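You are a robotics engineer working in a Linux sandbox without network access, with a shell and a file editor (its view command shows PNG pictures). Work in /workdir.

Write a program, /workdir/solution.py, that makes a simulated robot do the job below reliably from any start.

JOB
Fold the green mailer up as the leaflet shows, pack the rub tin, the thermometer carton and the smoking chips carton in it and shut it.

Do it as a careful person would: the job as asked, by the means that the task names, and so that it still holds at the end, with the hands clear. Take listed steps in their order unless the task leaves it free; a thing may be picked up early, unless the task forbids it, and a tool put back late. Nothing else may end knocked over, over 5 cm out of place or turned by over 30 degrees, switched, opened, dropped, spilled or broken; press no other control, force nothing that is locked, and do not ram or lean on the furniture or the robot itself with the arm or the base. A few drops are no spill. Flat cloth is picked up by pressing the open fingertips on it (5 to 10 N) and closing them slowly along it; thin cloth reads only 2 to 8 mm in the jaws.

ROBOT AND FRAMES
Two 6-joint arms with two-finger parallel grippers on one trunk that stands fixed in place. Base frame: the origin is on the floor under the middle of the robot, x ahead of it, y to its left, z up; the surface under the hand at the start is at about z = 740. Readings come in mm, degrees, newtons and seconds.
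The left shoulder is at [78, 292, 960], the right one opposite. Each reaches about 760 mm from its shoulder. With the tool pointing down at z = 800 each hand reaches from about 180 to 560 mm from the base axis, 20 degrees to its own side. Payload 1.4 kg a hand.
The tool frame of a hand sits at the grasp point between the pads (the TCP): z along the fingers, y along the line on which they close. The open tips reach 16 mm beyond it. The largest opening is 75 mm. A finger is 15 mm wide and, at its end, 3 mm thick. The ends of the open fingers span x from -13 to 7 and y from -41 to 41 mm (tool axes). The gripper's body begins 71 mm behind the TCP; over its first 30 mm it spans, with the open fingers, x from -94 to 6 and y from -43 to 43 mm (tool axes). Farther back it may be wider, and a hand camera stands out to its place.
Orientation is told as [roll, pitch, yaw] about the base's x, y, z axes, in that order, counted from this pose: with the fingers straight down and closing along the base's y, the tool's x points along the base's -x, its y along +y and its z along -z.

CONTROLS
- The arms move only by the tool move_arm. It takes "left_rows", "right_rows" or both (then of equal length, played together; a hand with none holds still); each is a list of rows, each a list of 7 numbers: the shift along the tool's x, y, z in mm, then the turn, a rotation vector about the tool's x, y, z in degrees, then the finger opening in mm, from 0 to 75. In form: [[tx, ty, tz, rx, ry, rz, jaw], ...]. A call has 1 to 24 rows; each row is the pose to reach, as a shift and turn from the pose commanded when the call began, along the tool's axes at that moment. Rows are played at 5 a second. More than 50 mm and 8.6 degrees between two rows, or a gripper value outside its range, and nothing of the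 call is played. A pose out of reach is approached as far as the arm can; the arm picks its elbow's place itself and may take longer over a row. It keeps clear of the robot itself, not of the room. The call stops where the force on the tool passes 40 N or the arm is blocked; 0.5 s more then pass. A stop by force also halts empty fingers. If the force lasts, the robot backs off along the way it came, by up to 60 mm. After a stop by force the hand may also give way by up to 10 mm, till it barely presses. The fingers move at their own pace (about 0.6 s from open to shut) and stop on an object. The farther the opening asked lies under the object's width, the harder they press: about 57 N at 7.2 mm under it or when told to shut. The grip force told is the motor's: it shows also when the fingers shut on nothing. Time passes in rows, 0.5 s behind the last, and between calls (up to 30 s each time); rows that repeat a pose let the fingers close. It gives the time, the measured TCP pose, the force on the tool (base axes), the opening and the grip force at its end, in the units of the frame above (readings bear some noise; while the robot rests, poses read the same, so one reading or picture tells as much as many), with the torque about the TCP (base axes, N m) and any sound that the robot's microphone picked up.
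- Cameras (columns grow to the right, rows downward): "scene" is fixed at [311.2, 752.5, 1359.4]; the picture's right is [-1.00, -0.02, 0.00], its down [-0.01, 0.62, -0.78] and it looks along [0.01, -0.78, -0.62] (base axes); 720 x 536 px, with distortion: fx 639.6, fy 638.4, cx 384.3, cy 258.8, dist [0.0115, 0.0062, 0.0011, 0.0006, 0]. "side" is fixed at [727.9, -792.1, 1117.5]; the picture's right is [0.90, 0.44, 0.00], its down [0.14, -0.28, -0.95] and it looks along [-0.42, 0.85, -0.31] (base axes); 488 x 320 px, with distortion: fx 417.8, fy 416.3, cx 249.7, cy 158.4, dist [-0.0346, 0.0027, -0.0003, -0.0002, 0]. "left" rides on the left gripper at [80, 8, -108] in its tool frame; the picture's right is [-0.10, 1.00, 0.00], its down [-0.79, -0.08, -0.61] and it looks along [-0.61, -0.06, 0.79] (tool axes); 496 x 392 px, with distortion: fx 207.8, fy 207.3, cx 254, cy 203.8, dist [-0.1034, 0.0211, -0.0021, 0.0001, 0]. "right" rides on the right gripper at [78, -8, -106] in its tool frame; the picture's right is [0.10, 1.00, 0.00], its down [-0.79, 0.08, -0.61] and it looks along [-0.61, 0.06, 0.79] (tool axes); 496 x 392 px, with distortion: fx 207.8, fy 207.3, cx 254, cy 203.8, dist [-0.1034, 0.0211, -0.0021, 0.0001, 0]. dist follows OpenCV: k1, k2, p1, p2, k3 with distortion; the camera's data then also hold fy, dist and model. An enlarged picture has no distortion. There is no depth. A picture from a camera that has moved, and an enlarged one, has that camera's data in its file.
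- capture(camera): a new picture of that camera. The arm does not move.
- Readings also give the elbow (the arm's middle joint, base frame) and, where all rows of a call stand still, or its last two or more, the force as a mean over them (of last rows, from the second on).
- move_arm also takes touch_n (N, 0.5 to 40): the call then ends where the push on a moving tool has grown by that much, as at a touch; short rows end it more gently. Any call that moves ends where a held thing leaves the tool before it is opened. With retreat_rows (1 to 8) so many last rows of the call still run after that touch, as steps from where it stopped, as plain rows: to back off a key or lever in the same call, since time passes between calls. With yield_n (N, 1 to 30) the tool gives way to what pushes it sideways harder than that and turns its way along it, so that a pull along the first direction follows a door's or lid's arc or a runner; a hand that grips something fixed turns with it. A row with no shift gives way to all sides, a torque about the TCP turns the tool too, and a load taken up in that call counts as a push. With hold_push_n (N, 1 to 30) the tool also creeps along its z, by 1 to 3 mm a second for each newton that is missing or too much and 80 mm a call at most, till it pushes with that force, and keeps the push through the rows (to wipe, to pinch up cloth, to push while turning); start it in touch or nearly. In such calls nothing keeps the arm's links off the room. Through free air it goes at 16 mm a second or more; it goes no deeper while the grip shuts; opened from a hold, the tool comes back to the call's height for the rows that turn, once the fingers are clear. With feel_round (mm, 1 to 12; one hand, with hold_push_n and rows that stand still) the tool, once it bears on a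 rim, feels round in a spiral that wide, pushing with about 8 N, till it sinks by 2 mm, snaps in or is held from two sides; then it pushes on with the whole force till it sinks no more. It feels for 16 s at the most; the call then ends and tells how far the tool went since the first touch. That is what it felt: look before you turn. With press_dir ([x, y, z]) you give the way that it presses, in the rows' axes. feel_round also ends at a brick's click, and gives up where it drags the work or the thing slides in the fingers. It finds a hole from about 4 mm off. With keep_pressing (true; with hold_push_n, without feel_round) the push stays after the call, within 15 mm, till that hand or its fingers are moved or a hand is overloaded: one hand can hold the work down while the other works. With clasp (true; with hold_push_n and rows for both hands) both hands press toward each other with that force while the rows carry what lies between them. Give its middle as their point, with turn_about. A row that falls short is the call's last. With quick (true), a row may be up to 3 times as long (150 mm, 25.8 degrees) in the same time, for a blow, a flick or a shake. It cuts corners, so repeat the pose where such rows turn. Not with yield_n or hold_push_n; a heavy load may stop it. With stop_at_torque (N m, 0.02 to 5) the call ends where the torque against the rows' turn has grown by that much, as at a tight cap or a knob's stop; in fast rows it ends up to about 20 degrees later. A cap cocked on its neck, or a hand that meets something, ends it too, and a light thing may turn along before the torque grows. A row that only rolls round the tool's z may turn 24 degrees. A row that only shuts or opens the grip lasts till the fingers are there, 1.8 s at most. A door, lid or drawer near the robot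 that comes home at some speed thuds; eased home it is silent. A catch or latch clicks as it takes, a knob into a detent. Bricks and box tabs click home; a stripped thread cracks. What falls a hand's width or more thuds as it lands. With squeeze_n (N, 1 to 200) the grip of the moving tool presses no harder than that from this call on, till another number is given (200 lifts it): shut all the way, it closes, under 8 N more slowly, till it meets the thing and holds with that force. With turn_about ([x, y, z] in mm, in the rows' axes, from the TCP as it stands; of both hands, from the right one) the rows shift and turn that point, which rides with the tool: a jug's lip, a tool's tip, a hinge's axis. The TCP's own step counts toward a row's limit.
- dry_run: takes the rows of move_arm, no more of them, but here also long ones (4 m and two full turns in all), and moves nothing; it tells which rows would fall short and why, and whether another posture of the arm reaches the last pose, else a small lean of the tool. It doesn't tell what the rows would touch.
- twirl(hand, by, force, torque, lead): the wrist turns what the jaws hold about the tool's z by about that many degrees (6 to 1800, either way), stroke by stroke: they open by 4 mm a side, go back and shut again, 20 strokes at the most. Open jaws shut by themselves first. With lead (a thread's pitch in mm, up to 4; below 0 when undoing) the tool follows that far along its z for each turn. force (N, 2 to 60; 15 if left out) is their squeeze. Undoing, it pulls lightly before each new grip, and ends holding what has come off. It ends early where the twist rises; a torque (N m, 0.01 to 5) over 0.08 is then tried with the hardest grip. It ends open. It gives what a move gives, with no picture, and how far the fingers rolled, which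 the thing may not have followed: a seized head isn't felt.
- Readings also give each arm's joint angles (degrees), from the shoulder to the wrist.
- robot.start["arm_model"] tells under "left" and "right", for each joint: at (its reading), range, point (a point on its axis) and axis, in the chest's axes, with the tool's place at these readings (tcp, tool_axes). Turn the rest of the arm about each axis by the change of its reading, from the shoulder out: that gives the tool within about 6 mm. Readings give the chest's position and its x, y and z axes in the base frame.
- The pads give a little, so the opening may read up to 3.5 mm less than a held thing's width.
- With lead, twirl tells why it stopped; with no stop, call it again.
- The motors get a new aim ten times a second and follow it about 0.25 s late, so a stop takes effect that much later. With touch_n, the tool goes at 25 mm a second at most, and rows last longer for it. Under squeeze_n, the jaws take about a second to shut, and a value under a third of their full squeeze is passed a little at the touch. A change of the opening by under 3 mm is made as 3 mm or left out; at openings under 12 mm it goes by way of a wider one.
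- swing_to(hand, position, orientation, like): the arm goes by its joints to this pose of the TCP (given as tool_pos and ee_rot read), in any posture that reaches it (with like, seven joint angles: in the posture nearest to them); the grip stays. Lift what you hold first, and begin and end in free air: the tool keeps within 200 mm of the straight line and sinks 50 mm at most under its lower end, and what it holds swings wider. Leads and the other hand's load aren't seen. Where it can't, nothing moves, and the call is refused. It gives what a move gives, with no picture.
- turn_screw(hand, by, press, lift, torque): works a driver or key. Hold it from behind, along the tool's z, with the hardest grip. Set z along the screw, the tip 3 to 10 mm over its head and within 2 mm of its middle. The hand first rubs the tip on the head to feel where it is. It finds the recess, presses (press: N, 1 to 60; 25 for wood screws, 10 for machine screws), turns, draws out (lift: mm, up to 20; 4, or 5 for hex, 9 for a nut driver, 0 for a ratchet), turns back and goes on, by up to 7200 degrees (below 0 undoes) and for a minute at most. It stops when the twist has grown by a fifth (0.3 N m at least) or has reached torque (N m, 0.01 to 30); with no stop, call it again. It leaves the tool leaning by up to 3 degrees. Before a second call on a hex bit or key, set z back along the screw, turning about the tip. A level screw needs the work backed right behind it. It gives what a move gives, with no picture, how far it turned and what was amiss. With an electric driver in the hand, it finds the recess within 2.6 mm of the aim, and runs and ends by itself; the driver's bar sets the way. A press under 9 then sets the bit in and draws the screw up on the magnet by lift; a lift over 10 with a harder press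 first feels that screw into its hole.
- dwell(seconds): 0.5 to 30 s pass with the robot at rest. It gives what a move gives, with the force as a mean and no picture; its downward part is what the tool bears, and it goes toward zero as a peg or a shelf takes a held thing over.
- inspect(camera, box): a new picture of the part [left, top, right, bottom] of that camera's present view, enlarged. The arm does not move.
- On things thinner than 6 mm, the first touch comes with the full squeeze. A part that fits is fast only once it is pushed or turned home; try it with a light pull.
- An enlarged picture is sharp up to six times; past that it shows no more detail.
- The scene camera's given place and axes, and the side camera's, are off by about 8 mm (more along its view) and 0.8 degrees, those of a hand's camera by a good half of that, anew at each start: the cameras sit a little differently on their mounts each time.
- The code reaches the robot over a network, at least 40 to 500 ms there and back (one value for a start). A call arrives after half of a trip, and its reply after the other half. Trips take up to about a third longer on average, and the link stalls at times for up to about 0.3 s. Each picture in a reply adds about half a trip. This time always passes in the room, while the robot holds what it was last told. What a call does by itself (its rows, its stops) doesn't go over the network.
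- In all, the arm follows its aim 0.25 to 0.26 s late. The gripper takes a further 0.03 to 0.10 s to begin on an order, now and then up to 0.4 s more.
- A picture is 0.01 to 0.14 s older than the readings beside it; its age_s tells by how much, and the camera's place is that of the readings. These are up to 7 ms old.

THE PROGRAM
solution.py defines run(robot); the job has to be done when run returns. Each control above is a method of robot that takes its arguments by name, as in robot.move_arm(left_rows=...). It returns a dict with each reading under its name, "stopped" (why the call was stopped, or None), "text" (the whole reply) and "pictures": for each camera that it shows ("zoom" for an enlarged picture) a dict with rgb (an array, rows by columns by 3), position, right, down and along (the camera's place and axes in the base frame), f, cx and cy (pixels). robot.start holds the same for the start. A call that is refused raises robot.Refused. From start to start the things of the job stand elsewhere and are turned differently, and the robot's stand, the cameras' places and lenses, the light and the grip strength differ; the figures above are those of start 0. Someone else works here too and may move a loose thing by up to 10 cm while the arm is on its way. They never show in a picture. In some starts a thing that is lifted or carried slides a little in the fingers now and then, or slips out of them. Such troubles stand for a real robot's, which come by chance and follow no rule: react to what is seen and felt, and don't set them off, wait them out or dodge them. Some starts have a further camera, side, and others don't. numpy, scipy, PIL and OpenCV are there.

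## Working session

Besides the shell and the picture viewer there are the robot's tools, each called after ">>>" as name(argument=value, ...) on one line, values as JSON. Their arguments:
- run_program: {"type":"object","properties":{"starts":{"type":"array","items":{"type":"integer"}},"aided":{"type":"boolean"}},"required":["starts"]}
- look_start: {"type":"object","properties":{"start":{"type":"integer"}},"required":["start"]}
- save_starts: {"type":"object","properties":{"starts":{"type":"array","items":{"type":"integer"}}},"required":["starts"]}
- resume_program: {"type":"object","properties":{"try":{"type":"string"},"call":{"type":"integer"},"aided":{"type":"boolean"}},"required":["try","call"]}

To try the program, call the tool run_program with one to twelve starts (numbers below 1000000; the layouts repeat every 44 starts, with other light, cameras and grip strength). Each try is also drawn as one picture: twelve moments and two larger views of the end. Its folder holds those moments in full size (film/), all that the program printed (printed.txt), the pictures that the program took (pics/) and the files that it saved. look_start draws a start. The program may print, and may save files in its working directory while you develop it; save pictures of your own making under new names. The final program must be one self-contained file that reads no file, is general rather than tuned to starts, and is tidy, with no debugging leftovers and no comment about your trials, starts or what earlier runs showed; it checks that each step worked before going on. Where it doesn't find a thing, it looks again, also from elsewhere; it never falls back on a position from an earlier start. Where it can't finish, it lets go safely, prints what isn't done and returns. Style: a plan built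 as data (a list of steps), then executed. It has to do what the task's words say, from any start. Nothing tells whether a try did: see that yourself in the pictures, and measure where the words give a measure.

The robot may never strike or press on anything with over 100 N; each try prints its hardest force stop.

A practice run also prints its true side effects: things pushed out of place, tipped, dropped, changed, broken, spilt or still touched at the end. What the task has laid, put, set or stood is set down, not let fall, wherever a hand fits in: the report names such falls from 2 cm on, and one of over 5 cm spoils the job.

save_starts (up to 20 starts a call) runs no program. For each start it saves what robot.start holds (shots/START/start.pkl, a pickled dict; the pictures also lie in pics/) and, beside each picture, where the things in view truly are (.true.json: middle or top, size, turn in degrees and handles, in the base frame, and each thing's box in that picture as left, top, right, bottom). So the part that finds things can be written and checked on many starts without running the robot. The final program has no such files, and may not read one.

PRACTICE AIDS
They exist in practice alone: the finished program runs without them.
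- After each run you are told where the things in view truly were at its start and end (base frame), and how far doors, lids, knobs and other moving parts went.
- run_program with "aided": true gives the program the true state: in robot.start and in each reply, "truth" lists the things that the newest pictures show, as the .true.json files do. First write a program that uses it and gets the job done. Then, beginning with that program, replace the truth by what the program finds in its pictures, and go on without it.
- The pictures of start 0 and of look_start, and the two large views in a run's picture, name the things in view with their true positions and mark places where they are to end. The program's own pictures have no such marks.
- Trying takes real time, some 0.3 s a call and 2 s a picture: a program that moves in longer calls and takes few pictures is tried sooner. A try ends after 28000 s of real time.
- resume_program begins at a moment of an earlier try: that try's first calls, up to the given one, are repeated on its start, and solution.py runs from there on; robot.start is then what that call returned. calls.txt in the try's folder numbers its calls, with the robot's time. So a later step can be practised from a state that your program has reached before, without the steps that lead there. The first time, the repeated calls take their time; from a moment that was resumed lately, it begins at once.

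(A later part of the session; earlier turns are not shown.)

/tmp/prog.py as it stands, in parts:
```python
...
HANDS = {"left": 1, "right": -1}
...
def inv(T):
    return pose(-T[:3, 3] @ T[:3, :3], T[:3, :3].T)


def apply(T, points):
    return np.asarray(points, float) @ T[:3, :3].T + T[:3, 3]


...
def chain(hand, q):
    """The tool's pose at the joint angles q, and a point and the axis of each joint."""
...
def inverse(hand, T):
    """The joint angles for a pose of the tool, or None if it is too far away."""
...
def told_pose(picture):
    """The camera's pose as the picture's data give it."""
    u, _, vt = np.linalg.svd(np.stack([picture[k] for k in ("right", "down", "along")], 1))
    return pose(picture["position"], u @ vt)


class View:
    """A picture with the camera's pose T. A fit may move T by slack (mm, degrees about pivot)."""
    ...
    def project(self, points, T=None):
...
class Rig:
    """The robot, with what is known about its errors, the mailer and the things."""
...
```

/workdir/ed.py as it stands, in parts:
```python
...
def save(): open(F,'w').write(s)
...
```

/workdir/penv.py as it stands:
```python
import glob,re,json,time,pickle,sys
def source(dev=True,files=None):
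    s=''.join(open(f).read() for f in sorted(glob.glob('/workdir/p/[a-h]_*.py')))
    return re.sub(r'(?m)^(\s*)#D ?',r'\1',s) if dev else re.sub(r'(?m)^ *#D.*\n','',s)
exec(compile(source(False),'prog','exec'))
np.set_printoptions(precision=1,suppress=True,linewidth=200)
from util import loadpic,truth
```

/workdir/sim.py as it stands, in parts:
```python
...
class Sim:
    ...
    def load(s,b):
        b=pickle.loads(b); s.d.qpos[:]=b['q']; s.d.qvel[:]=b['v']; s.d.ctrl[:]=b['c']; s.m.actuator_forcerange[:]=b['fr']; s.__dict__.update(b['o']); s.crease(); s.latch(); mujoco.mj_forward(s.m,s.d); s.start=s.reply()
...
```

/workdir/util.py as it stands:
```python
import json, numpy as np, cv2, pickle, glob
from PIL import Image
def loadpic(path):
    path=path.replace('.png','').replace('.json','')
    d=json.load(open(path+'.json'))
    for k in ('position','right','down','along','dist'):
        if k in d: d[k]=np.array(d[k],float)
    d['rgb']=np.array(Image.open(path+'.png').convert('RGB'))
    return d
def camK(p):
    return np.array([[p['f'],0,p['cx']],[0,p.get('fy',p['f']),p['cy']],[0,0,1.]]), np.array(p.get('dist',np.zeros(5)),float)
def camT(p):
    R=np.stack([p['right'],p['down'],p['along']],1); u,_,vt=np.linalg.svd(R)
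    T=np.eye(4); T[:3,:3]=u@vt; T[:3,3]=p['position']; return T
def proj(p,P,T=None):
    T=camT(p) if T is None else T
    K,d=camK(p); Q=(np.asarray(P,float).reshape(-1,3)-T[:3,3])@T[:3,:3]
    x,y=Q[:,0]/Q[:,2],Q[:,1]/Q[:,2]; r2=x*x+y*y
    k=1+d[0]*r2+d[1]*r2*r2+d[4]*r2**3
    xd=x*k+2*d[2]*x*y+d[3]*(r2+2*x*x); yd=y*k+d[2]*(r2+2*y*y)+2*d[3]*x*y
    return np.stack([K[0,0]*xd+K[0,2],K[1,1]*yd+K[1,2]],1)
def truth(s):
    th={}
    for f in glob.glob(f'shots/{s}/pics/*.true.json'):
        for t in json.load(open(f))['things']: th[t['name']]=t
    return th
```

>>> run_program(starts=[26,20,2,10,39], aided=true)

```text
start 26: the program ran to its end; ended at 1209 s after 725 calls; force stops 0; side effects: none; picture: runs/062_start26/film.png
truly, at the start (base frame, mm): green mailer middle [360.0, 74.0, 741.0], turned -95.0 degrees; rub tin middle [304.0, 475.0, 748.0], turned -178.0 degrees; green mailer inside top [364.0, 73.0, 743.0], turned -95.0 degrees; thermometer carton middle [400.0, -317.0, 748.0], turned 82.0 degrees; smoking chips carton middle [541.0, 381.0, 748.0], turned 38.0 degrees; green mailer right front ear middle [265.0, -31.0, 741.0], turned to -0.0 degrees (shut 90.0, open 0.0); green mailer right outer wall middle [349.0, -55.0, 741.0], turned to -0.0 degrees (shut 90.0, open 0.0); green mailer front wall middle [274.0, 81.0, 741.0], turned to 0.0 degrees (shut 90.0, open 0.0); green mailer right wall top middle [345.0, -94.0, 741.0], turned to -0.0 degrees (shut 90.0, open 0.0); green mailer left front ear middle [285.0, 194.0, 741.0], turned to -0.0 degrees (shut 90.0, open 0.0); green mailer right inner wall middle [342.0, -131.0, 741.0], turned to -0.0 degrees (shut 90.0, open 0.0); green mailer left wall top middle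 [376.0, 241.0, 741.0], turned to -0.0 degrees (shut 90.0, open 0.0); green mailer left inner wall middle [379.0, 279.0, 741.0], turned to -0.0 degrees (shut 90.0, open 0.0); green mailer left outer wall middle [372.0, 202.0, 741.0], turned to -0.0 degrees (shut 90.0, open 0.0); green mailer right back ear middle [435.0, -46.0, 741.0], turned to 0.0 degrees (shut 90.0, open 0.0); green mailer back wall middle [447.0, 66.0, 741.0], turned to -0.0 degrees (shut 90.0, open 0.0)
truly, at the end (base frame, mm): green mailer left wall top middle [443.0, 88.0, 813.0], turned to 80.8 degrees (shut 90.0, open 0.0); green mailer right wall top middle [453.0, -92.0, 813.0], turned to 80.8 degrees (shut 90.0, open 0.0); green mailer left outer wall middle [442.0, 92.0, 777.0], turned to 89.7 degrees (shut 90.0, open 0.0); green mailer left inner wall middle [443.0, 85.0, 779.0], turned to 98.6 degrees (shut 90.0, open 0.0); green mailer right outer wall middle [454.0, -95.0, 777.0], turned to 89.7 degrees (shut 90.0, open 0.0); green mailer right inner wall middle [453.0, -88.0, 779.0], turned to 98.5 degrees (shut 90.0, open 0.0); green mailer right lid wing middle [455.0, -81.0, 784.0], turned to 95.5 degrees (shut 90.0, open 0.0); green mailer lid middle [448.0, -2.0, 810.0], turned to 91.5 degrees (shut 90.0, open 0.0); green mailer front wall middle [396.0, -5.0, 777.0], turned to 89.3 degrees (shut 90.0, open 0.0)
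truly, parts that move: green mailer right front ear turns from 90 (shut) to 0 (open) degrees: -0 at the start, -78.1 to 162 on the way, 89.5 at the end; green mailer right outer wall turns from 90 (shut) to 0 (open) degrees: -0 at the start, -2.3 to 90.3 on the way, 89.7 at the end; green mailer front wall turns from 90 (shut) to 0 (open) degrees: 0 at the start, 0 to 162.8 on the way, 89.3 at the end; green mailer right wall top turns from 90 (shut) to 0 (open) degrees: -0 at the start, -0.1 to 98.8 on the way, 80.8 at the end; green mailer left front ear turns from 90 (shut) to 0 (open) degrees: -0 at the start, -78.1 to 158.4 on the way, 89.5 at the end; green mailer right inner wall turns from 90 (shut) to 0 (open) degrees: -0 at the start, -0.1 to 110.1 on the way, 98.5 at the end; green mailer left wall top turns from 90 (shut) to 0 (open) degrees: -0 at the start, -0.3 to 98.9 on the way, 80.8 at the end; green mailer left inner wall turns from 90 (shut) to 0 (open) degrees: -0 at the start, -0 to 100.6 on the way, 98.6 at the end

start 20: the program ran to its end; ended at 1222 s after 753 calls; force stops 0; side effects: thermometer carton was let fall 3 cm into its place; picture: runs/062_start20/film.png
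truly, at the start (base frame, mm): green mailer middle [420.0, -9.0, 741.0], turned 91.0 degrees; rub tin middle [220.0, 265.0, 748.0], turned -161.0 degrees; green mailer inside top [416.0, -10.0, 743.0], turned 91.0 degrees; thermometer carton middle [340.0, -394.0, 748.0], turned -120.0 degrees; smoking chips carton middle [392.0, 338.0, 748.0], turned 57.0 degrees; green mailer right back ear middle [332.0, 101.0, 741.0], turned to 0.0 degrees (shut 90.0, open 0.0); green mailer right lid wing middle [246.0, 94.0, 741.0], turned to 0.0 degrees (shut 90.0, open 0.0); green mailer left lid wing middle [252.0, -122.0, 741.0], turned to 0.0 degrees (shut 90.0, open 0.0); green mailer lid middle [248.0, -14.0, 741.0], turned to -0.0 degrees (shut 90.0, open 0.0); green mailer right wall top middle [416.0, 158.0, 741.0], turned to -0.0 degrees (shut 90.0, open 0.0); green mailer right outer wall middle [417.0, 120.0, 741.0], turned to -0.0 degrees (shut 90.0, open 0.0); green mailer left back ear middle [338.0, -124.0, 741.0], turned to 0.0 degrees (shut 90.0, open 0.0); green mailer back wall middle [333.0, -12.0, 741.0], turned to -0.0 degrees (shut 90.0, open 0.0); green mailer right inner wall middle [415.0, 196.0, 741.0], turned to -0.0 degrees (shut 90.0, open 0.0); green mailer tuck flap middle [166.0, -16.0, 741.0], turned to -0.0 degrees (shut 90.0, open 0.0); green mailer left outer wall middle [424.0, -138.0, 741.0], turned to -0.0 degrees (shut 90.0, open 0.0)
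truly, at the end (base frame, mm): green mailer middle [497.0, 11.0, 741.0], turned -76.0 degrees; rub tin middle [514.0, 3.0, 783.0], turned 102.0 degrees; smoking chips carton middle [502.0, 9.0, 767.0], turned -78.0 degrees; green mailer left lid wing middle [474.0, 88.0, 820.0], turned to 94.6 degrees (shut 90.0, open 0.0); green mailer left wall top middle [476.0, 99.0, 813.0], turned to 79.4 degrees (shut 90.0, open 0.0); green mailer tuck flap middle [437.0, -3.0, 867.0], turned to 44.0 degrees (shut 90.0, open 0.0); green mailer left outer wall middle [475.0, 102.0, 777.0], turned to 89.7 degrees (shut 90.0, open 0.0); green mailer right lid wing middle [511.0, -67.0, 820.0], turned to 95.6 degrees (shut 90.0, open 0.0); green mailer right wall top middle [518.0, -77.0, 813.0], turned to 79.5 degrees (shut 90.0, open 0.0); green mailer lid middle [507.0, 13.0, 842.0], turned to 52.8 degrees (shut 90.0, open 0.0); green mailer right outer wall middle [519.0, -80.0, 777.0], turned to 89.7 degrees (shut 90.0, open 0.0); green mailer right inner wall middle [517.0, -73.0, 779.0], turned to 99.8 degrees (shut 90.0, open 0.0); green mailer front wall middle [447.0, -1.0, 777.0], turned to 90.6 degrees (shut 90.0, open 0.0)
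truly, parts that move: green mailer right back ear turns from 90 (shut) to 0 (open) degrees: 0 at the start, -48.9 to 170.9 on the way, 89.5 at the end; green mailer right lid wing turns from 90 (shut) to 0 (open) degrees: 0 at the start, -25 to 167.1 on the way, 95.6 at the end; green mailer left lid wing turns from 90 (shut) to 0 (open) degrees: 0 at the start, -23.2 to 165.3 on the way, 94.6 at the end; green mailer lid turns from 90 (shut) to 0 (open) degrees: -0 at the start, -6.8 to 85.1 on the way, 52.8 at the end; green mailer right wall top turns from 90 (shut) to 0 (open) degrees: -0 at the start, -0.1 to 99.1 on the way, 79.5 at the end; green mailer right outer wall turns from 90 (shut) to 0 (open) degrees: -0 at the start, -0.4 to 90.3 on the way, 89.7 at the end; green mailer left back ear turns from 90 (shut) to 0 (open) degrees: 0 at the start, -48.9 to 159.7 on the way, 89.5 at the end; green mailer back wall turns from 90 (shut) to 0 (open) degrees: -0 at the start, -0 to 153.4 on the way, 91.1 at the end

start 2: the program ran to its end; ended at 1321 s after 747 calls; force stops 0; side effects: none; picture: runs/062_start2/film.png
truly, at the start (base frame, mm): green mailer middle [379.0, -186.0, 741.0], turned -87.0 degrees; rub tin middle [635.0, 91.0, 748.0], turned 36.0 degrees; green mailer inside top [383.0, -186.0, 743.0], turned -87.0 degrees; thermometer carton middle [522.0, -478.0, 748.0], turned -112.0 degrees; smoking chips carton middle [507.0, 61.0, 748.0], turned -121.0 degrees; green mailer right front ear middle [299.0, -303.0, 741.0], turned to -0.0 degrees (shut 90.0, open 0.0); green mailer right outer wall middle [386.0, -315.0, 741.0], turned to -0.0 degrees (shut 90.0, open 0.0); green mailer right wall top middle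 [388.0, -353.0, 741.0], turned to -0.0 degrees (shut 90.0, open 0.0); green mailer right inner wall middle [390.0, -391.0, 741.0], turned to -0.0 degrees (shut 90.0, open 0.0); green mailer front wall middle [292.0, -191.0, 741.0], turned to 0.0 degrees (shut 90.0, open 0.0); green mailer right back ear middle [470.0, -294.0, 741.0], turned to 0.0 degrees (shut 90.0, open 0.0); green mailer back wall middle [466.0, -181.0, 741.0], turned to -0.0 degrees (shut 90.0, open 0.0); green mailer left front ear middle [287.0, -78.0, 741.0], turned to -0.0 degrees (shut 90.0, open 0.0); control knob middle [545.0, 488.0, 756.0], turned -65.0 degrees; green mailer right lid wing middle [556.0, -285.0, 741.0], turned to 0.0 degrees (shut 90.0, open 0.0); green mailer left outer wall middle [372.0, -57.0, 741.0], turned to -0.0 degrees (shut 90.0, open 0.0)
truly, at the end (base frame, mm): green mailer right wall top middle [449.0, -103.0, 813.0], turned to 79.7 degrees (shut 90.0, open 0.0); green mailer left wall top middle [429.0, 76.0, 813.0], turned to 79.6 degrees (shut 90.0, open 0.0); green mailer right outer wall middle [449.0, -106.0, 777.0], turned to 89.7 degrees (shut 90.0, open 0.0); green mailer right lid wing middle [450.0, -92.0, 784.0], turned to 95.8 degrees (shut 90.0, open 0.0); green mailer right inner wall middle [448.0, -99.0, 779.0], turned to 99.6 degrees (shut 90.0, open 0.0); green mailer left outer wall middle [429.0, 79.0, 777.0], turned to 89.7 degrees (shut 90.0, open 0.0); green mailer left inner wall middle [429.0, 72.0, 779.0], turned to 99.7 degrees (shut 90.0, open 0.0); green mailer lid middle [439.0, -13.0, 810.0], turned to 91.5 degrees (shut 90.0, open 0.0); green mailer front wall middle [387.0, -19.0, 777.0], turned to 89.3 degrees (shut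 90.0, open 0.0); green mailer tuck flap middle [390.0, -19.0, 776.0], turned to 88.1 degrees (shut 90.0, open 0.0); green mailer back wall middle [489.0, -8.0, 777.0], turned to 91.1 degrees (shut 90.0, open 0.0); control knob middle [545.0, 488.0, 756.0], turned -65.0 degrees
truly, parts that move: green mailer right front ear turns from 90 (shut) to 0 (open) degrees: -0 at the start, -65.7 to 161.9 on the way, 89.5 at the end; green mailer right outer wall turns from 90 (shut) to 0 (open) degrees: -0 at the start, -0.1 to 90.4 on the way, 89.7 at the end; green mailer right wall top turns from 90 (shut) to 0 (open) degrees: -0 at the start, -0.1 to 98.9 on the way, 79.7 at the end; green mailer right inner wall turns from 90 (shut) to 0 (open) degrees: -0 at the start, -0 to 109.4 on the way, 99.6 at the end; green mailer front wall turns from 90 (shut) to 0 (open) degrees: 0 at the start, 0 to 159.5 on the way, 89.3 at the end; green mailer right back ear turns from 90 (shut) to 0 (open) degrees: 0 at the start, -48 to 171.9 on the way, 89.5 at the end; green mailer back wall turns from 90 (shut) to 0 (open) degrees: -0 at the start, -0 to 154.2 on the way, 91.1 at the end; green mailer left front ear turns from 90 (shut) to 0 (open) degrees: -0 at the start, -65.7 to 159.6 on the way, 89.5 at the end

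start 10: the program ran to its end; ended at 1211 s after 663 calls; force stops 0; side effects: none; picture: runs/062_start10/film.png
truly, at the start (base frame, mm): green mailer middle [321.0, 66.0, 741.0], turned -118.0 degrees; rub tin middle [374.0, 375.0, 748.0], turned -114.0 degrees; green mailer inside top [324.0, 64.0, 743.0], turned -118.0 degrees; thermometer carton middle [447.0, -229.0, 748.0], turned -98.0 degrees; smoking chips carton middle [542.0, 378.0, 748.0], turned -64.0 degrees; green mailer right outer wall middle [261.0, -49.0, 741.0], turned to -0.0 degrees (shut 90.0, open 0.0); green mailer right wall top middle [243.0, -83.0, 741.0], turned to -0.0 degrees (shut 90.0, open 0.0); green mailer left front ear middle [297.0, 205.0, 741.0], turned to -0.0 degrees (shut 90.0, open 0.0); green mailer right front ear middle [193.0, 5.0, 741.0], turned to -0.0 degrees (shut 90.0, open 0.0); green mailer left inner wall middle [416.0, 248.0, 741.0], turned to -0.0 degrees (shut 90.0, open 0.0); green mailer left wall top middle [398.0, 214.0, 741.0], turned to -0.0 degrees (shut 90.0, open 0.0); green mailer right back ear middle [344.0, -74.0, 741.0], turned to 0.0 degrees (shut 90.0, open 0.0); green mailer left outer wall middle [380.0, 180.0, 741.0], turned to -0.0 degrees (shut 90.0, open 0.0); green mailer right inner wall middle [226.0, -117.0, 741.0], turned to -0.0 degrees (shut 90.0, open 0.0); green mailer front wall middle [244.0, 106.0, 741.0], turned to 0.0 degrees (shut 90.0, open 0.0); green mailer back wall middle [398.0, 25.0, 741.0], turned to -0.0 degrees (shut 90.0, open 0.0)
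truly, at the end (base frame, mm): green mailer left wall top middle [417.0, 84.0, 813.0], turned to 79.7 degrees (shut 90.0, open 0.0); green mailer right wall top middle [447.0, -93.0, 813.0], turned to 80.3 degrees (shut 90.0, open 0.0); green mailer left outer wall middle [416.0, 88.0, 777.0], turned to 89.7 degrees (shut 90.0, open 0.0); green mailer right outer wall middle [447.0, -97.0, 777.0], turned to 89.7 degrees (shut 90.0, open 0.0); green mailer left inner wall middle [417.0, 81.0, 779.0], turned to 99.6 degrees (shut 90.0, open 0.0); green mailer right lid wing middle [447.0, -82.0, 784.0], turned to 95.8 degrees (shut 90.0, open 0.0); green mailer right inner wall middle [446.0, -90.0, 779.0], turned to 99.0 degrees (shut 90.0, open 0.0); green mailer lid middle [432.0, -5.0, 810.0], turned to 91.5 degrees (shut 90.0, open 0.0); green mailer front wall middle [380.0, -13.0, 777.0], turned to 89.3 degrees (shut 90.0, open 0.0); green mailer tuck flap middle [383.0, -13.0, 776.0], turned to 88.1 degrees (shut 90.0, open 0.0); green mailer back wall middle [482.0, 4.0, 777.0], turned to 91.1 degrees (shut 90.0, open 0.0); leaflet middle [721.0, 135.0, 873.0], turned -93.0 degrees
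truly, parts that move: green mailer right outer wall turns from 90 (shut) to 0 (open) degrees: -0 at the start, -4.7 to 90.4 on the way, 89.7 at the end; green mailer right wall top turns from 90 (shut) to 0 (open) degrees: -0 at the start, -0 to 98.8 on the way, 80.3 at the end; green mailer left front ear turns from 90 (shut) to 0 (open) degrees: -0 at the start, -26.4 to 165.5 on the way, 89.5 at the end; green mailer right front ear turns from 90 (shut) to 0 (open) degrees: -0 at the start, -26.6 to 161.7 on the way, 89.5 at the end; green mailer left inner wall turns from 90 (shut) to 0 (open) degrees: -0 at the start, -0 to 109.6 on the way, 99.6 at the end; green mailer left wall top turns from 90 (shut) to 0 (open) degrees: -0 at the start, -0.3 to 98.8 on the way, 79.7 at the end; green mailer right back ear turns from 90 (shut) to 0 (open) degrees: 0 at the start, -47 to 172 on the way, 89.5 at the end; green mailer left outer wall turns from 90 (shut) to 0 (open) degrees: -0 at the start, -2.8 to 90.4 on the way, 89.7 at the end

start 39: the program ran to its end; ended at 1253 s after 643 calls; force stops 0; side effects: thermometer carton was let fall 5 cm into its place; picture: runs/062_start39/film.png
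truly, at the start (base frame, mm): green mailer middle [298.0, -99.0, 741.0], turned -70.0 degrees; rub tin middle [203.0, 327.0, 748.0], turned -116.0 degrees; green mailer inside top [302.0, -97.0, 743.0], turned -70.0 degrees; thermometer carton middle [269.0, -343.0, 748.0], turned -88.0 degrees; smoking chips carton middle [348.0, 167.0, 748.0], turned -97.0 degrees; green mailer right outer wall middle [342.0, -220.0, 741.0], turned to -0.0 degrees (shut 90.0, open 0.0); green mailer right wall top middle [355.0, -257.0, 741.0], turned to -0.0 degrees (shut 90.0, open 0.0); green mailer right back ear middle [417.0, -176.0, 741.0], turned to 0.0 degrees (shut 90.0, open 0.0); green mailer right front ear middle [256.0, -233.0, 741.0], turned to -0.0 degrees (shut 90.0, open 0.0); green mailer right inner wall middle [367.0, -292.0, 741.0], turned to -0.0 degrees (shut 90.0, open 0.0); green mailer left wall top middle [242.0, 60.0, 741.0], turned to -0.0 degrees (shut 90.0, open 0.0); green mailer left outer wall middle [255.0, 23.0, 741.0], turned to -0.0 degrees (shut 90.0, open 0.0); green mailer left inner wall middle [229.0, 95.0, 741.0], turned to -0.0 degrees (shut 90.0, open 0.0); green mailer left back ear middle [341.0, 36.0, 741.0], turned to 0.0 degrees (shut 90.0, open 0.0); green mailer back wall middle [380.0, -69.0, 741.0], turned to -0.0 degrees (shut 90.0, open 0.0); green mailer front wall middle [217.0, -128.0, 741.0], turned to 0.0 degrees (shut 90.0, open 0.0)
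truly, at the end (base frame, mm): green mailer middle [438.0, 8.0, 741.0], turned -90.0 degrees; rub tin middle [203.0, 327.0, 748.0], turned -116.0 degrees; green mailer inside top [442.0, 8.0, 743.0], turned -90.0 degrees; thermometer carton middle [438.0, 18.0, 751.0], turned -74.0 degrees; smoking chips carton middle [458.0, -13.0, 767.0], turned 92.0 degrees; green mailer right lid wing middle [493.0, -100.0, 862.0], turned to -6.1 degrees (shut 90.0, open 0.0); green mailer left lid wing middle [492.0, 116.0, 862.0], turned to -6.4 degrees (shut 90.0, open 0.0); green mailer tuck flap middle [489.0, 8.0, 944.0], turned to -1.1 degrees (shut 90.0, open 0.0); green mailer right wall top middle [438.0, -82.0, 813.0], turned to 79.8 degrees (shut 90.0, open 0.0); green mailer left wall top middle [438.0, 98.0, 813.0], turned to 81.0 degrees (shut 90.0, open 0.0); green mailer right outer wall middle [438.0, -85.0, 777.0], turned to 89.7 degrees (shut 90.0, open 0.0); green mailer right inner wall middle [438.0, -78.0, 779.0], turned to 99.6 degrees (shut 90.0, open 0.0); green mailer lid middle [490.0, 8.0, 862.0], turned to 2.2 degrees (shut 90.0, open 0.0); green mailer left outer wall middle [438.0, 102.0, 777.0], turned to 89.7 degrees (shut 90.0, open 0.0); green mailer left inner wall middle [438.0, 95.0, 779.0], turned to 98.3 degrees (shut 90.0, open 0.0); green mailer front wall middle [386.0, 8.0, 777.0], turned to 89.8 degrees (shut 90.0, open 0.0)
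truly, parts that move: green mailer right outer wall turns from 90 (shut) to 0 (open) degrees: -0 at the start, -0.3 to 90.4 on the way, 89.7 at the end; green mailer right wall top turns from 90 (shut) to 0 (open) degrees: -0 at the start, -0.1 to 98.9 on the way, 79.8 at the end; green mailer right back ear turns from 90 (shut) to 0 (open) degrees: 0 at the start, -71.7 to 172 on the way, 89.6 at the end; green mailer right front ear turns from 90 (shut) to 0 (open) degrees: -0 at the start, -52.9 to 161.8 on the way, 89.5 at the end; green mailer right inner wall turns from 90 (shut) to 0 (open) degrees: -0 at the start, -0 to 110.4 on the way, 99.6 at the end; green mailer left wall top turns from 90 (shut) to 0 (open) degrees: -0 at the start, -0.3 to 99 on the way, 81 at the end; green mailer left outer wall turns from 90 (shut) to 0 (open) degrees: -0 at the start, -2.3 to 90.4 on the way, 89.7 at the end; green mailer left inner wall turns from 90 (shut) to 0 (open) degrees: -0 at the start, -0 to 110.6 on the way, 98.3 at the end
```

```bash
cd /workdir; cp -r p exp/p_062; grep -h "TROUBLE\|FAILED\|CRASH" runs/062_start{26,2,10}/log.txt | cut -c1-150; for s in 39 20; do echo "=== $s"; awk '/^## 18 /,0' runs/062_start$s/log.txt | cut -c1-165 | grep -v tilted | head -82; done
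```

```text
  TROUBLE left hand out of reach, approached as far as the arm can: row 1 (row 1: the arm would meet the other arm; short by 10.0 mm and 2.0 degrees) 
  TROUBLE the left side did not lock {lbe=90 liw=102}
  TROUBLE stopped in row 5 (left hand): the held thing left the tool; the commanded pose is now the measured one {}
=== 39
## 18 pack the thermometer carton t=953.0 {}
  look lrss 1302/8 e -8,0,0 d 2,0,1 -1,0,0 -1,0,-2 -1,-1,-2 bw=88 l=7!3 tf=-2 {}
  near the 1.5 -10,-5,0 {}
  gripped r 405,-46,6 e 0,0,0 F 0,0,0 w41 {the=398,-399,748,180,0}
  held 1,1,0 10 {the=396,-398,783,180,1}
  held 1,1,0 10 {the=410,-131,843,-90,3}
  look lr 473/22 e -8,1,0 d 2,1,1 -2,-1,0 bw=88 l=8!3 {}
  STOP stopped in row 7 (right hand): the arm was blocked (forearm on something outside); the commanded pose is now the measured one
  TROUBLE stopped in row 7 (right hand): the arm was blocked (forearm on something outside); the commanded pose is now the measured one {x=475 y=14 yaw=-106 liw=98 t
## 18r pack the thermometer carton t=1008.7 {the=477,23,751,-90,0}
  look lrss 1354/11 e -8,-1,0 d 1,0,1 -1,0,0 -2,0,-1 -2,0,-2 bw=88 l=7!3 tf=-3 {}
  STOP right hand out of reach, approached as far as the arm can: row 8 (row 8: the arm would meet the other arm; short by 18.0 mm and 1.0 degrees)
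  TROUBLE right hand out of reach, approached as far as the arm can: row 8 (row 8: the arm would meet the other arm; short by 18.0 mm and 1.0 degrees) {}
## 18rr pack the thermometer carton t=1028.1 {}
  settle right 18.5 1.8
  look lrss 1209/36 e -7,1,0 d 2,-1,-1 -1,0,-1 -2,2,-1 -2,0,-2 bw=88 l=6 tf=-3 {}
  STOP right hand out of reach, approached as far as the arm can: row 7 (row 7: the arm would meet the other arm; short by 6.0 mm and 1.0 degrees)
  near the 2.0 -1,0,-1 {x=477}
## 19 pack the smoking chips carton t=1040.7 {}
  look lrss 1218/55 e -7,0,1 d 2,0,-1 -1,0,-1 -2,1,-1 -1,0,-2 bw=89 l=5 tf=-2 {}
  look lr 507/10 e -7,-1,0 d 1,-1,0 -1,1,0 fw=92 bw=88 l=6 {x=437 y=6 yaw=-90 the=437,15,751,-74,0}
  near smo 1.3 -14,-3,0 {}
  gripped l -368,-80,6 e -1,0,1 F 0,1,0 w53 {}
  held None 10 {smo=360,381,784,-90,1}
  held 3,-1,0 10 {smo=412,139,840,90,4}
  look lr 426/62 e -7,-1,0 d 1,0,1 -1,0,0 bw=88 l=7!3 {}
  down l 16,28,52 e 21,24,26 F 1,1,4 w53 {x=441 yaw=-92 tilt=8 the=442,16,758,-76,8 smo=464,-16,789,89,11}
  near smo 1.9 -3,-1,-1 {x=438 y=8 yaw=-90 tilt=0 bw=89 the=438,18,751,-74,0 smo=458,-13,767,92,0}
  near smo 2.2 -3,1,0 {}
  TROUBLE the smoking chips carton does not lie in the box {}
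## 19r pack the smoking chips carton t=1137.3 {}
  look lrss 1285/21 e -8,1,0 d 2,0,1 0,0,0 -2,0,-2 -2,0,-2 bw=87 l=6!2 tf=-3 {}
  near smo 2.1 -3,1,-1 {}
  near smo 1.9 -1,-1,-1 {}
  things smo 3,-12,-2 {}
  settle right 9.9 1.1
  TROUBLE no hand gets at the smoking chips carton {}
## 19rr pack the smoking chips carton t=1176.8 {}
  look lrss 1326/11 e -8,1,0 d 2,1,1 -1,-1,0 -2,0,-2 -2,0,-2 bw=88 l=6 tf=-3 {}
  STOP right hand out of reach, approached as far as the arm can: row 6 (row 6: the arm would meet the other arm; short by 4.0 mm and 0.0 degrees)
  near smo 1.9 -3,-1,0 {}
  STOP left hand out of reach, approached as far as the arm can: row 6 (row 6: the arm would meet the other arm; short by 4.0 mm and 0.0 degrees)
  near smo 1.9 -1,1,-1 {}
  things smo 3,-12,-2 {}
  TROUBLE no hand gets at the smoking chips carton {}
## 19rrr pack the smoking chips carton t=1214.3 {}
  look lrss 1304/30 e -8,1,0 d 2,1,1 -1,-1,0 -2,0,-2 -2,0,-2 bw=87 l=6 tf=-2 {}
  near smo 2.2 -3,0,0 {}
  near smo 1.8 -1,-1,-1 {}
  things smo 2,-13,-2 {}
  TROUBLE no hand gets at the smoking chips carton {}
FAILED pack the smoking chips carton {x=438 y=8 yaw=-90 row=90 rwt=80 rbe=90 rfe=90 riw=100 lwt=81 low=90 liw=98 lbe=90 bw=89 fw=90 rlw=-6 llw=-6 l=2 lfe=90}
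=== 20
## 18 pack the thermometer carton t=882.9 {}
  look lrss 1158/9 e 4,-3,-1 d 1,0,0 -1,0,0 0,0,0 -1,1,-1 bw=88 l=5!1 tf=-3 {}
  near the 1.6 0,-8,-1 {}
  gripped r 406,-101,7 e 1,0,-2 F 0,0,0 w41 {}
  held 1,2,0 10 {the=338,-393,784,-120,0}
  held 1,2,0 10 {the=408,-128,840,-89,3}
  look lr 435/83 e 4,-2,-1 d 1,1,0 -1,-1,1 bw=87 l=6!1 {}
  STOP stopped in row 5 (right hand): the arm was blocked; the commanded pose is now the measured one
  TROUBLE stopped in row 5 (right hand): the arm was blocked; the commanded pose is now the measured one {x=436 yaw=-87 tilt=4 the=458,21,801,-89,9}
## 18r pack the thermometer carton t=926.6 {tilt=0 l=-2 the=459,21,751,-89,0}
  look lrss 1111/74 e 4,-3,0 d 1,0,0 -1,-1,0 -1,0,0 -1,1,-1 bw=87 l=4!-2 tf=-3 {}
  near the 2.5 4,-2,0 {}
## 19 pack the smoking chips carton t=936.7 {}
  look lrss 1141/41 e 4,-3,-1 d 1,1,0 0,-1,0 -1,1,-1 -1,1,-2 bw=87 l=3!-2 tf=-4!0 {}
  near smo 1.6 9,1,-1 {}
  gripped l -410,-96,7 e 0,0,1 F 0,0,0 w53 {}
  held 2,1,0 10 {smo=329,411,785,63,1}
  held 3,0,-1 10 {smo=405,132,841,-88,4}
  look lr 422/115 e 5,-4,-1 d 0,2,0 0,-1,0 bw=87 l=4!-2 {}
  down l -2,7,32 e 6,4,6 F 0,-1,3 w53 {x=438 l=-6 bw=88 smo=443,-1,768,-88,5}
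  near smo 2.3 6,-5,-1 {x=435 y=6 l=-2 the=457,24,751,-90,0 smo=439,2,767,-88,0}
## 20 pack the rub tin t=986.0 {}
  look lrss 1106/16 e 3,-3,-1 d 1,1,0 0,-1,0 -1,0,-1 -1,0,-2 bw=87 l=3!-2 tf=-5!-1 {}
  near rub 1.8 4,3,-1 {}
  drag 10/9 0 3 l -264,-95,21 e 2,0,3 F 0,0,0 w0 {rub=330,266,748,-161,0}
  near rub 1.8 5,0,-2 {}
  near rub 2.2 9,-1,-1 {}
  gripped l -262,-103,6 e -1,0,1 F 0,-1,1 w56 {}
  held 2,3,0 10 {rub=328,268,785,-161,1}
  held 3,2,-2 10 {rub=403,139,841,92,3}
  look lr 431/115 e 4,-4,-1 d 1,2,0 -1,-2,0 bw=87 l=3!-2 {}
  down l 5,17,57 e 13,12,15 F 0,0,3 w56 {tilt=3 the=457,24,753,-90,3 smo=441,2,770,-88,3 rub=451,-5,793,92,7}
  near rub 2.8 7,-8,-2 {tilt=0 the=457,24,751,-90,0 smo=439,2,767,-87,0 rub=449,-5,783,92,0}
## 21 bend the lid's flap t=1054.1 {}
  look lrss 1138/26 e 4,-3,-2 d 1,1,0 0,-2,0 -1,1,0 -1,1,-2 bw=87 l=3!-2 tf=-5!-1 {}
  bent l -50,29,180 e -2,1,-2 F 0,1,0 w2 {yaw=-89 tilt=4 l=3 tf=78 smo=440,3,770,-88,4 rub=452,-5,786,92,4}
  look lrss 1074/16 e 3,-3,-1 d 1,1,0 0,-2,0 -2,1,0 -1,0,-2 bw=87 l=3!-1 tf=38 {tilt=0 l=-1 tf=38 smo=440,2,767,-88,0 rub=450,-6,783,92,0}
## 22 start the lid's wings t=1076.5 {}
  look lrss 1075/16 e 3,-3,-1 d 1,1,0 0,-2,1 -2,1,0 -1,0,-2 bw=87 l=4!-1 tf=38 llw=-4 rlw=-6 {}
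  bent l -80,15,126 e 0,0,1 F -1,1,0 w2 r 81,12,124 e 1,-2,-2 F 1,1,0 w2 {x=438 rlw=93 llw=93 l=1}
  look lrss 1001/11 e 3,-3,0 d 1,1,0 0,-1,0 -1,0,0 -1,0,-2 bw=87 l=5!0 tf=38 llw=45 rlw=47 {x=436 rlw=47 llw=46 bw=90}
## 23 fold the lid's wings t=1106.5 {}
  look lrss 1009/5 e 4,-4,0 d 1,0,0 0,0,0 -1,0,0 -1,0,-1 bw=87 l=5!0 tf=38 llw=44 rlw=46 {}
  look lr 750/15 e 4,-4,-1 d 0,2,-1 0,-2,-4 l=5!0 llw=50 rlw=50 {}
  wings l -43,37,116 e -2,-2,-1 F -1,-1,0 w13 r 44,36,115 e 2,-3,-2 F 1,-2,1 w12 {rlw=167 llw=165}
  look lrss 1056/10 e 3,-4,-1 d 1,1,0 0,-1,0 -2,0,0 -1,0,-2 bw=87 l=5!-1 tf=38 llw=90!95 rlw=92!96 {rlw=96 llw=95 l=-1}
## 24 shut the lid t=1137.4 {}
  look lrss 1024/11 e 3,-3,-1 d 1,1,0 0,-1,0 -1,1,0 -1,0,-2 bw=87 l=5!-1 tf=39 llw=91!95 rlw=93 {}
  push r 3,-11,163 e 3,-9,8 F 4,-6,6 w60 {l=22}
  wedge 18 r 4,23,141 e 4,-21,-12 F -1,-1,3 w40 {x=460 y=8 l=46 smo=461,4,767,-88,0 rub=472,-3,783,92,0}
  look lss 687/140 e 2,-4,-1 d 0,0,0 -3,0,0 -2,0,-1 l=26!46 tf=111!67 {tf=67}
  turn 33 r 7,-4,115 e 7,-19,-29 F -2,2,1 w40 {x=479 y=5 yaw=-86 l=69 tf=60 smo=480,2,767,-85,0 rub=491,-5,783,94,0}
  turn 55 r 8,-20,100 e 8,-12,-24 F 0,0,4 w40 {l=81}
  look lss 850/83 e 3,-4,-1 d 0,0,1 -2,-1,1 -1,0,0 l=84 tf=111!58 {}
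  second l -51,-17,87 e -3,-4,0 F 1,1,5 w0 {tf=57}
  let go l -50,-11,89 e -2,2,1 F 1,1,5 w0 {x=498 y=11 yaw=-77 tf=55 smo=500,8,767,-76,0 rub=512,3,783,104,0}
  pressed l -51,-14,86 e -3,1,6 F 0,-1,3 w0 {l=83 tf=44}
  look lrss 1141/115 e 4,-4,-1 d 1,0,0 -1,-1,0 -1,0,0 -1,0,-1 bw=89 l=91!53 tf=86!44 {l=53}
## 25 take the hands away t=1215.1 {}
END 1222.1 {x=497 y=11 yaw=-76 rbe=90 rlw=96 llw=95 l=53 rwt=80 row=90 lbe=90 bw=91 riw=100 tf=44 low=90 liw=100 lwt=79 rfe=90 lfe=90 fw=91}
```

```bash
cd /workdir && for s in 26 2 10; do echo "=== $s"; awk '/^## 18 /,0' runs/062_start$s/log.txt | grep -v "tilted\|near\|held [0-9N]\|gripped\|look lr " | awk '/^## 2[123]/{skip=1} /^## 24/{skip=0} !skip' | cut -c1-140 ; done; grep -n "housing\|wrist\|J5\|fore" sim.py | cut -c1-260
```

```text
=== 26
## 18 pack the thermometer carton t=867.9 {}
  look lrss 1391/4 e -6,3,1 d 0,0,0 1,0,1 -1,1,-1 -1,0,-1 bw=90 l=2 tf=1 {}
  down r 6,8,15 e -4,4,5 F 0,0,3 w41 {x=448 y=-5 yaw=-88 liw=99 bw=88 l=-9 the=450,4,753,91,4}
## 19 pack the smoking chips carton t=914.6 {}
  look lrss 1483/17 e -6,2,0 d 0,0,-1 1,-1,0 -1,1,-1 -2,0,-1 bw=88 l=0 tf=1 {}
  down l -2,3,32 e 5,1,7 F 3,3,4 w53 {smo=446,-11,768,-90,4}
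  STOP left hand out of reach, approached as far as the arm can: row 1 (row 1: the arm would meet the other arm; short by 10.0 mm and 2.0 de
  TROUBLE left hand out of reach, approached as far as the arm can: row 1 (row 1: the arm would meet the other arm; short by 10.0 mm and 2.0
## 19r pack the smoking chips carton t=964.3 {}
  settle left 16.6 1.4
  look lrss 1499/19 e -7,2,0 d 1,1,-1 1,-1,1 -1,1,-1 -2,0,-2 bw=88 l=1 tf=-1 {}
## 20 pack the rub tin t=979.8 {}
  look lrss 1513/13 e -7,3,0 d 0,1,-1 1,-2,2 -1,1,-1 -2,0,-1 bw=90 l=-1 tf=-1 {}
  drag 5/4 0 1 l -435,-109,17 e 3,0,0 F 0,0,0 w0 {rub=327,431,748,-177,0}
  down l 5,14,58 e 14,11,16 F -1,-2,2 w56 {tilt=2 rub=454,-15,796,90,8}
## 24 shut the lid t=1127.1 {}
  look lrss 1470/7 e -7,2,1 d 1,0,-1 1,0,0 -2,0,-2 -2,0,-1 bw=88 l=3!-1 tf=38 llw=90!95 rlw=96 {}
  push r 1,-7,158 e 1,-4,2 F 2,-3,5 w60 {bw=91 l=16 tf=97}
  wedge 16 r 1,32,149 e 1,-12,-7 F 1,-3,3 w40 {tf=115}
  look lss 1140/6 e -6,1,2 d 1,0,-1 0,-1,-2 -2,0,0 l=22!17 tf=112 {}
  turn 33 r 1,3,131 e 1,-10,-14 F -1,1,4 w40 {l=41}
  turn 55 r 2,-22,103 e 2,-11,-20 F 0,0,4 w40 {l=70 tf=105}
  look lss 1058/12 e -5,-1,0 d 1,1,1 -1,-1,2 -1,0,0 l=71 tf=112!105 {}
  second l -49,-15,100 e -1,-4,-2 F 1,2,3 w1 {l=73 tf=103}
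  let go l -50,-13,100 e -2,-3,-1 F 1,2,3 w1 {x=448 y=-2 yaw=-87 smo=451,-5,767,-87,0 rub=462,-12,783,93,0}
  pressed l -51,-21,75 e -3,-5,-4 F 0,1,2 w1 {l=92 tf=88}
  look lrss 1644/64 e -6,3,1 d 0,1,0 0,-2,1 0,1,-1 -1,0,0 bw=90 l=88!92 tf=90 {}
## 25 take the hands away t=1202.4 {}
END 1209.1 {x=448 y=-2 yaw=-87 rfe=90 row=90 fw=89 rwt=81 lfe=90 riw=98 lwt=81 liw=99 low=90 rbe=90 bw=91 lbe=90 rlw=96 llw=95 l=92 tf=88}
=== 2
## 18 pack the thermometer carton t=952.3 {}
  look lrss 1059/4 e 6,2,0 d 1,-1,1 0,0,0 -2,2,-1 -2,0,-1 bw=90 l=3 tf=-3 {}
  drag 5/4 0 3 r 427,122,22 e 2,7,5 F 0,0,0 w0 {the=536,-432,748,-111,0}
  drag 5/4 0 2 r 377,134,22 e -1,4,4 F -1,-1,0 w0 {the=549,-383,748,-110,0}
  down r 4,8,15 e -4,4,5 F 1,-2,3 w41 {x=422 y=-7 tilt=2 bw=88 l=-8 the=432,-2,755,-91,4}
## 19 pack the smoking chips carton t=1044.7 {}
  look lrss 1120/6 e 6,3,0 d 1,0,1 0,0,0 -2,3,-1 -1,0,-2 bw=88 l=1 tf=-3 {}
  down l -4,4,30 e 2,1,5 F -1,-1,4 w53 {smo=420,-11,768,91,4}
  STOP left hand out of reach, approached as far as the arm can: row 1 (row 1: the arm would meet the other arm; short by 8.0 mm and 1.0 deg
  settle left 13.6 1.4
## 20 pack the rub tin t=1097.2 {}
  look lrss 1068/12 e 5,1,0 d 1,0,1 0,-1,0 -2,2,-1 -2,0,-2 bw=88 l=1 tf=-4 {}
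  down l 0,11,55 e 8,5,13 F -2,-4,2 w56 {tilt=2 rub=429,-16,796,-88,6}
## 24 shut the lid t=1231.5 {}
  look lrss 1013/17 e 6,2,0 d 1,0,0 0,0,0 -2,2,-1 -2,0,-1 bw=87 l=5!-1 tf=35!39 llw=92 rlw=96 {}
  push r 1,-4,159 e 1,-2,4 F 2,-4,4 w60 {l=14 tf=102}
  wedge 22 r 1,30,146 e 1,-15,-3 F 3,-6,5 w43 {l=19 tf=115 smo=425,-15,767,91,0 rub=432,-20,783,-88,0}
  look lss 714/5 e 6,2,0 d 1,0,1 -2,2,-1 -2,-1,-1 l=24!19 tf=113 {}
  turn 33 r 0,11,128 e 0,-7,-12 F -1,1,3 w40 {x=434 l=46 smo=434,-14,767,91,0 rub=440,-19,783,-88,0}
  turn 55 r 2,-12,106 e 2,-7,-15 F -1,2,3 w40 {x=431 y=-16 l=67 tf=111 smo=431,-17,767,92,0 rub=438,-22,783,-87,0}
  look lss 666/9 e 5,1,-1 d 0,0,1 1,1,-1 -3,-1,0 l=71!67 tf=113 {}
  second l -53,-15,98 e -5,-7,-5 F -1,-1,2 w0 {l=73 tf=103}
  let go l -54,-12,98 e -6,-4,-5 F -1,-1,2 w0 {x=439 y=-14 yaw=-84 smo=439,-14,767,95,0 rub=446,-19,783,-84,0}
  pressed l -54,-18,74 e -6,-4,-6 F 0,0,2 w0 {l=92 tf=88}
  look lrss 1295/12 e 6,1,1 d 1,0,2 0,0,0 0,1,-3 -1,-1,0 bw=89 l=89 tf=88 {}
## 25 take the hands away t=1313.1 {}
END 1320.5 {x=439 y=-13 yaw=-84 rfe=90 row=90 rwt=80 riw=100 fw=89 rbe=90 bw=91 lfe=90 rlw=96 low=90 lbe=90 liw=100 lwt=80 l=92 llw=94 tf=88
=== 10
## 18 pack the thermometer carton t=874.3 {}
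  look lrss 1315/4 e -2,-3,-1 d 1,0,-1 0,0,1 -2,2,0 -1,-1,-1 bw=89 l=3 tf=1 {}
  down r 4,8,15 e -5,4,5 F 2,-3,3 w41 {x=427 tilt=2 bw=88 l=-8 the=435,8,754,-89,4}
## 19 pack the smoking chips carton t=924.0 {}
  look lrss 1297/20 e -1,-3,-1 d 1,0,-1 0,0,1 -1,1,0 -1,0,-1 bw=87 l=2 tf=1 {}
  down l -5,3,31 e 2,-1,6 F -3,-4,4 w53 {smo=422,-7,768,92,3}
  STOP left hand out of reach, approached as far as the arm can: row 2 (row 2: the arm would meet the other arm; short by 8.0 mm and 1.0 deg
  settle left 14.6 1.1
## 20 pack the rub tin t=981.3 {}
  look lrss 1328/22 e -3,-3,0 d 1,0,0 0,0,1 -2,1,-1 -2,-1,-1 bw=87 l=2!-1 tf=-1 {}
  down l 4,12,56 e 12,4,14 F 0,0,3 w56 {l=-3 rub=431,-16,790,92,7}
## 24 shut the lid t=1122.4 {}
  look lrss 1166/11 e -3,-3,0 d 1,0,-1 1,0,0 -3,0,-1 -2,0,-2 bw=86!90 l=7!-1 tf=36 llw=94 rlw=90!96 {}
  push r 3,-5,157 e 3,-2,3 F 2,-4,5 w60 {bw=91 l=17 tf=98}
  wedge 16 r 3,30,146 e 3,-14,-8 F 2,-4,3 w42 {tf=115}
  look lss 975/4 e -2,-3,0 d 1,0,-1 -2,0,-1 -1,1,-2 l=25!18 tf=111!115 {}
  turn 33 r 2,5,130 e 2,-12,-16 F -1,2,3 w40 {l=42}
  turn 55 r 2,-15,109 e 2,-7,-17 F -1,0,4 w40 {l=64 tf=112}
  look lss 817/14 e -1,-3,0 d 0,0,0 -1,0,0 0,0,0 l=69!64 tf=111 {}
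  second l -51,-15,102 e -3,-8,-3 F 1,1,3 w0 {x=424 l=70 tf=105 smo=424,-10,767,95,0}
  let go l -52,-13,101 e -4,-6,-5 F 1,1,3 w0 {x=432 y=-5 yaw=-80 smo=432,-7,767,99,0 rub=435,-16,783,99,0}
  pressed l -53,-21,74 e -5,-8,-7 F -1,-1,2 w0 {l=92 tf=88}
  look lrss 1392/14 e -2,-3,-1 d 0,0,1 0,0,1 -1,0,-1 -1,0,0 bw=88 l=88!92 tf=89 {}
## 25 take the hands away t=1202.8 {}
END 1210.8 {x=432 y=-5 yaw=-80 row=90 rwt=80 lfe=90 rfe=90 liw=100 lwt=80 rbe=90 low=90 riw=99 fw=89 bw=91 rlw=96 lbe=90 l=92 llw=95 tf=88}
35:            if i==2: s+=f'<geom name="{c}forearm" type="capsule" fromto="0.05 0 .06 .245 0 .06" size=".036" {col} {ct}/>'
40:        s+=f'<geom name="{c}plate" type="box" pos="-.0445 0 -.0715" size=".0505 .042 .0115" {dark}/><geom name="{c}wrist" type="capsule" fromto="-.044 0 -.11 -.044 0 -.175" size=".032" {dark}/>'
89:            r.update({h+'_tool_pos':T[:3,3],h+'_ee_rot':Rot.from_matrix(T[:3,:3]@R0.T).as_euler('xyz',degrees=True),h+'_width':round(float(s.d.joint(h+'f1').qpos[0]*2000),1),h+'_wrist_force':f[:3],h+'_ft_torque':f[3:],h+'_gripper_force':abs(s.d.actuator(h+'
```

```bash
cd /workdir && cat > tmp19.py <<'E'
exec(open('penv.py').read())
from PIL import Image,ImageDraw
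out=[]
for run in ('062_start26','062_start20'):
    st=pickle.load(open(f'runs/{run}/step18.pkl','rb')); rig=Rig.__new__(Rig); rig.__dict__.update(st)
    fs=sorted(glob.glob(f'runs/{run}/pics/*.png')); 
    sides=[f for f in fs if f.endswith('side.png')]; n=int(sides[1].split('/')[-1][:3]) if sides else None
    P={c:loadpic(f'runs/{run}/pics/{n-k:03d}_{c}.png') for k,c in ((3,'left'),(2,'right'),(1,'scene'),(0,'side'))} if False else None
    names=[f.split('/')[-1][:-4] for f in fs]
    i=[k for k in range(3,len(names)) if names[k].endswith('side') and names[k-3].endswith('left') and int(names[k][:3])>400][0]
    P={nm[4:]:loadpic(f'runs/{run}/pics/{nm}.png') for nm in names[i-3:i+1]}
    for cam in ('scene','side'):
        v=View(P[cam],rig.fixed[cam],0,0,False); best=None
        h=min(HANDS,key=lambda h:np.linalg.norm(told_pose(P[h])[:3,3]-v.T[:3,3]))
        T=told_pose(P[h])@inv(rig.mount[h]); q=inverse(h,T)+rig.sag[h]; T,J=chain(h,q)
        S=4 if cam=='side' else 2.5
        im=Image.fromarray(v.rgb).resize((int(v.rgb.shape[1]*S),int(v.rgb.shape[0]*S)),Image.BICUBIC); im=im.point(lambda x:min(255,int(255*(x/255)**.6))); d=ImageDraw.Draw(im)
        def px(p): return tuple(v.project(np.array(p))*S+S/2)
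        for k,c in ((3,'red'),(4,'yellow')):
            o,a=J[k]
            d.line([px(o-100*a),px(o+100*a)],fill=c)
            for t in range(-100,101,25): x,y=px(o+t*a); d.ellipse([x-2,y-2,x+2,y+2],fill=c); t%50==0 and d.text((x+2,y+2),str(t),fill=c)
        d.line([px(T[:3,3]),px(apply(T,[0,0,-166])),px(J[4][0]),px(J[3][0])],fill='cyan')
        x,y=px(J[4][0]); out.append(im.crop((int(x-220),int(y-200),int(x+220),int(y+300)))); print(run,cam,h,q,v.T[:3,3])
W=Image.new('RGB',(440*3,500)); [W.paste(o,(440*i,0)) for i,o in enumerate(out[:3])]; W.save('tmp.png')
E
python3 tmp19.py
```

```text
062_start26 scene left [ 17.3  19.4  95.4  60.2  76.2 -51.6] [ -82.5  843.8 1401.1]
062_start26 side left [ 17.3  19.4  95.4  60.2  76.2 -51.6] [  44.3 1732.7 1433.2]
062_start20 scene right [ 17.6  21.8  94.9  58.9  76.6 -52.5] [ 298.5 -825.4 1363.1]
062_start20 side left [ 18.9  21.6  94.2  58.8  76.3 -50. ] [ 315.7  840.4 1173.2]
```

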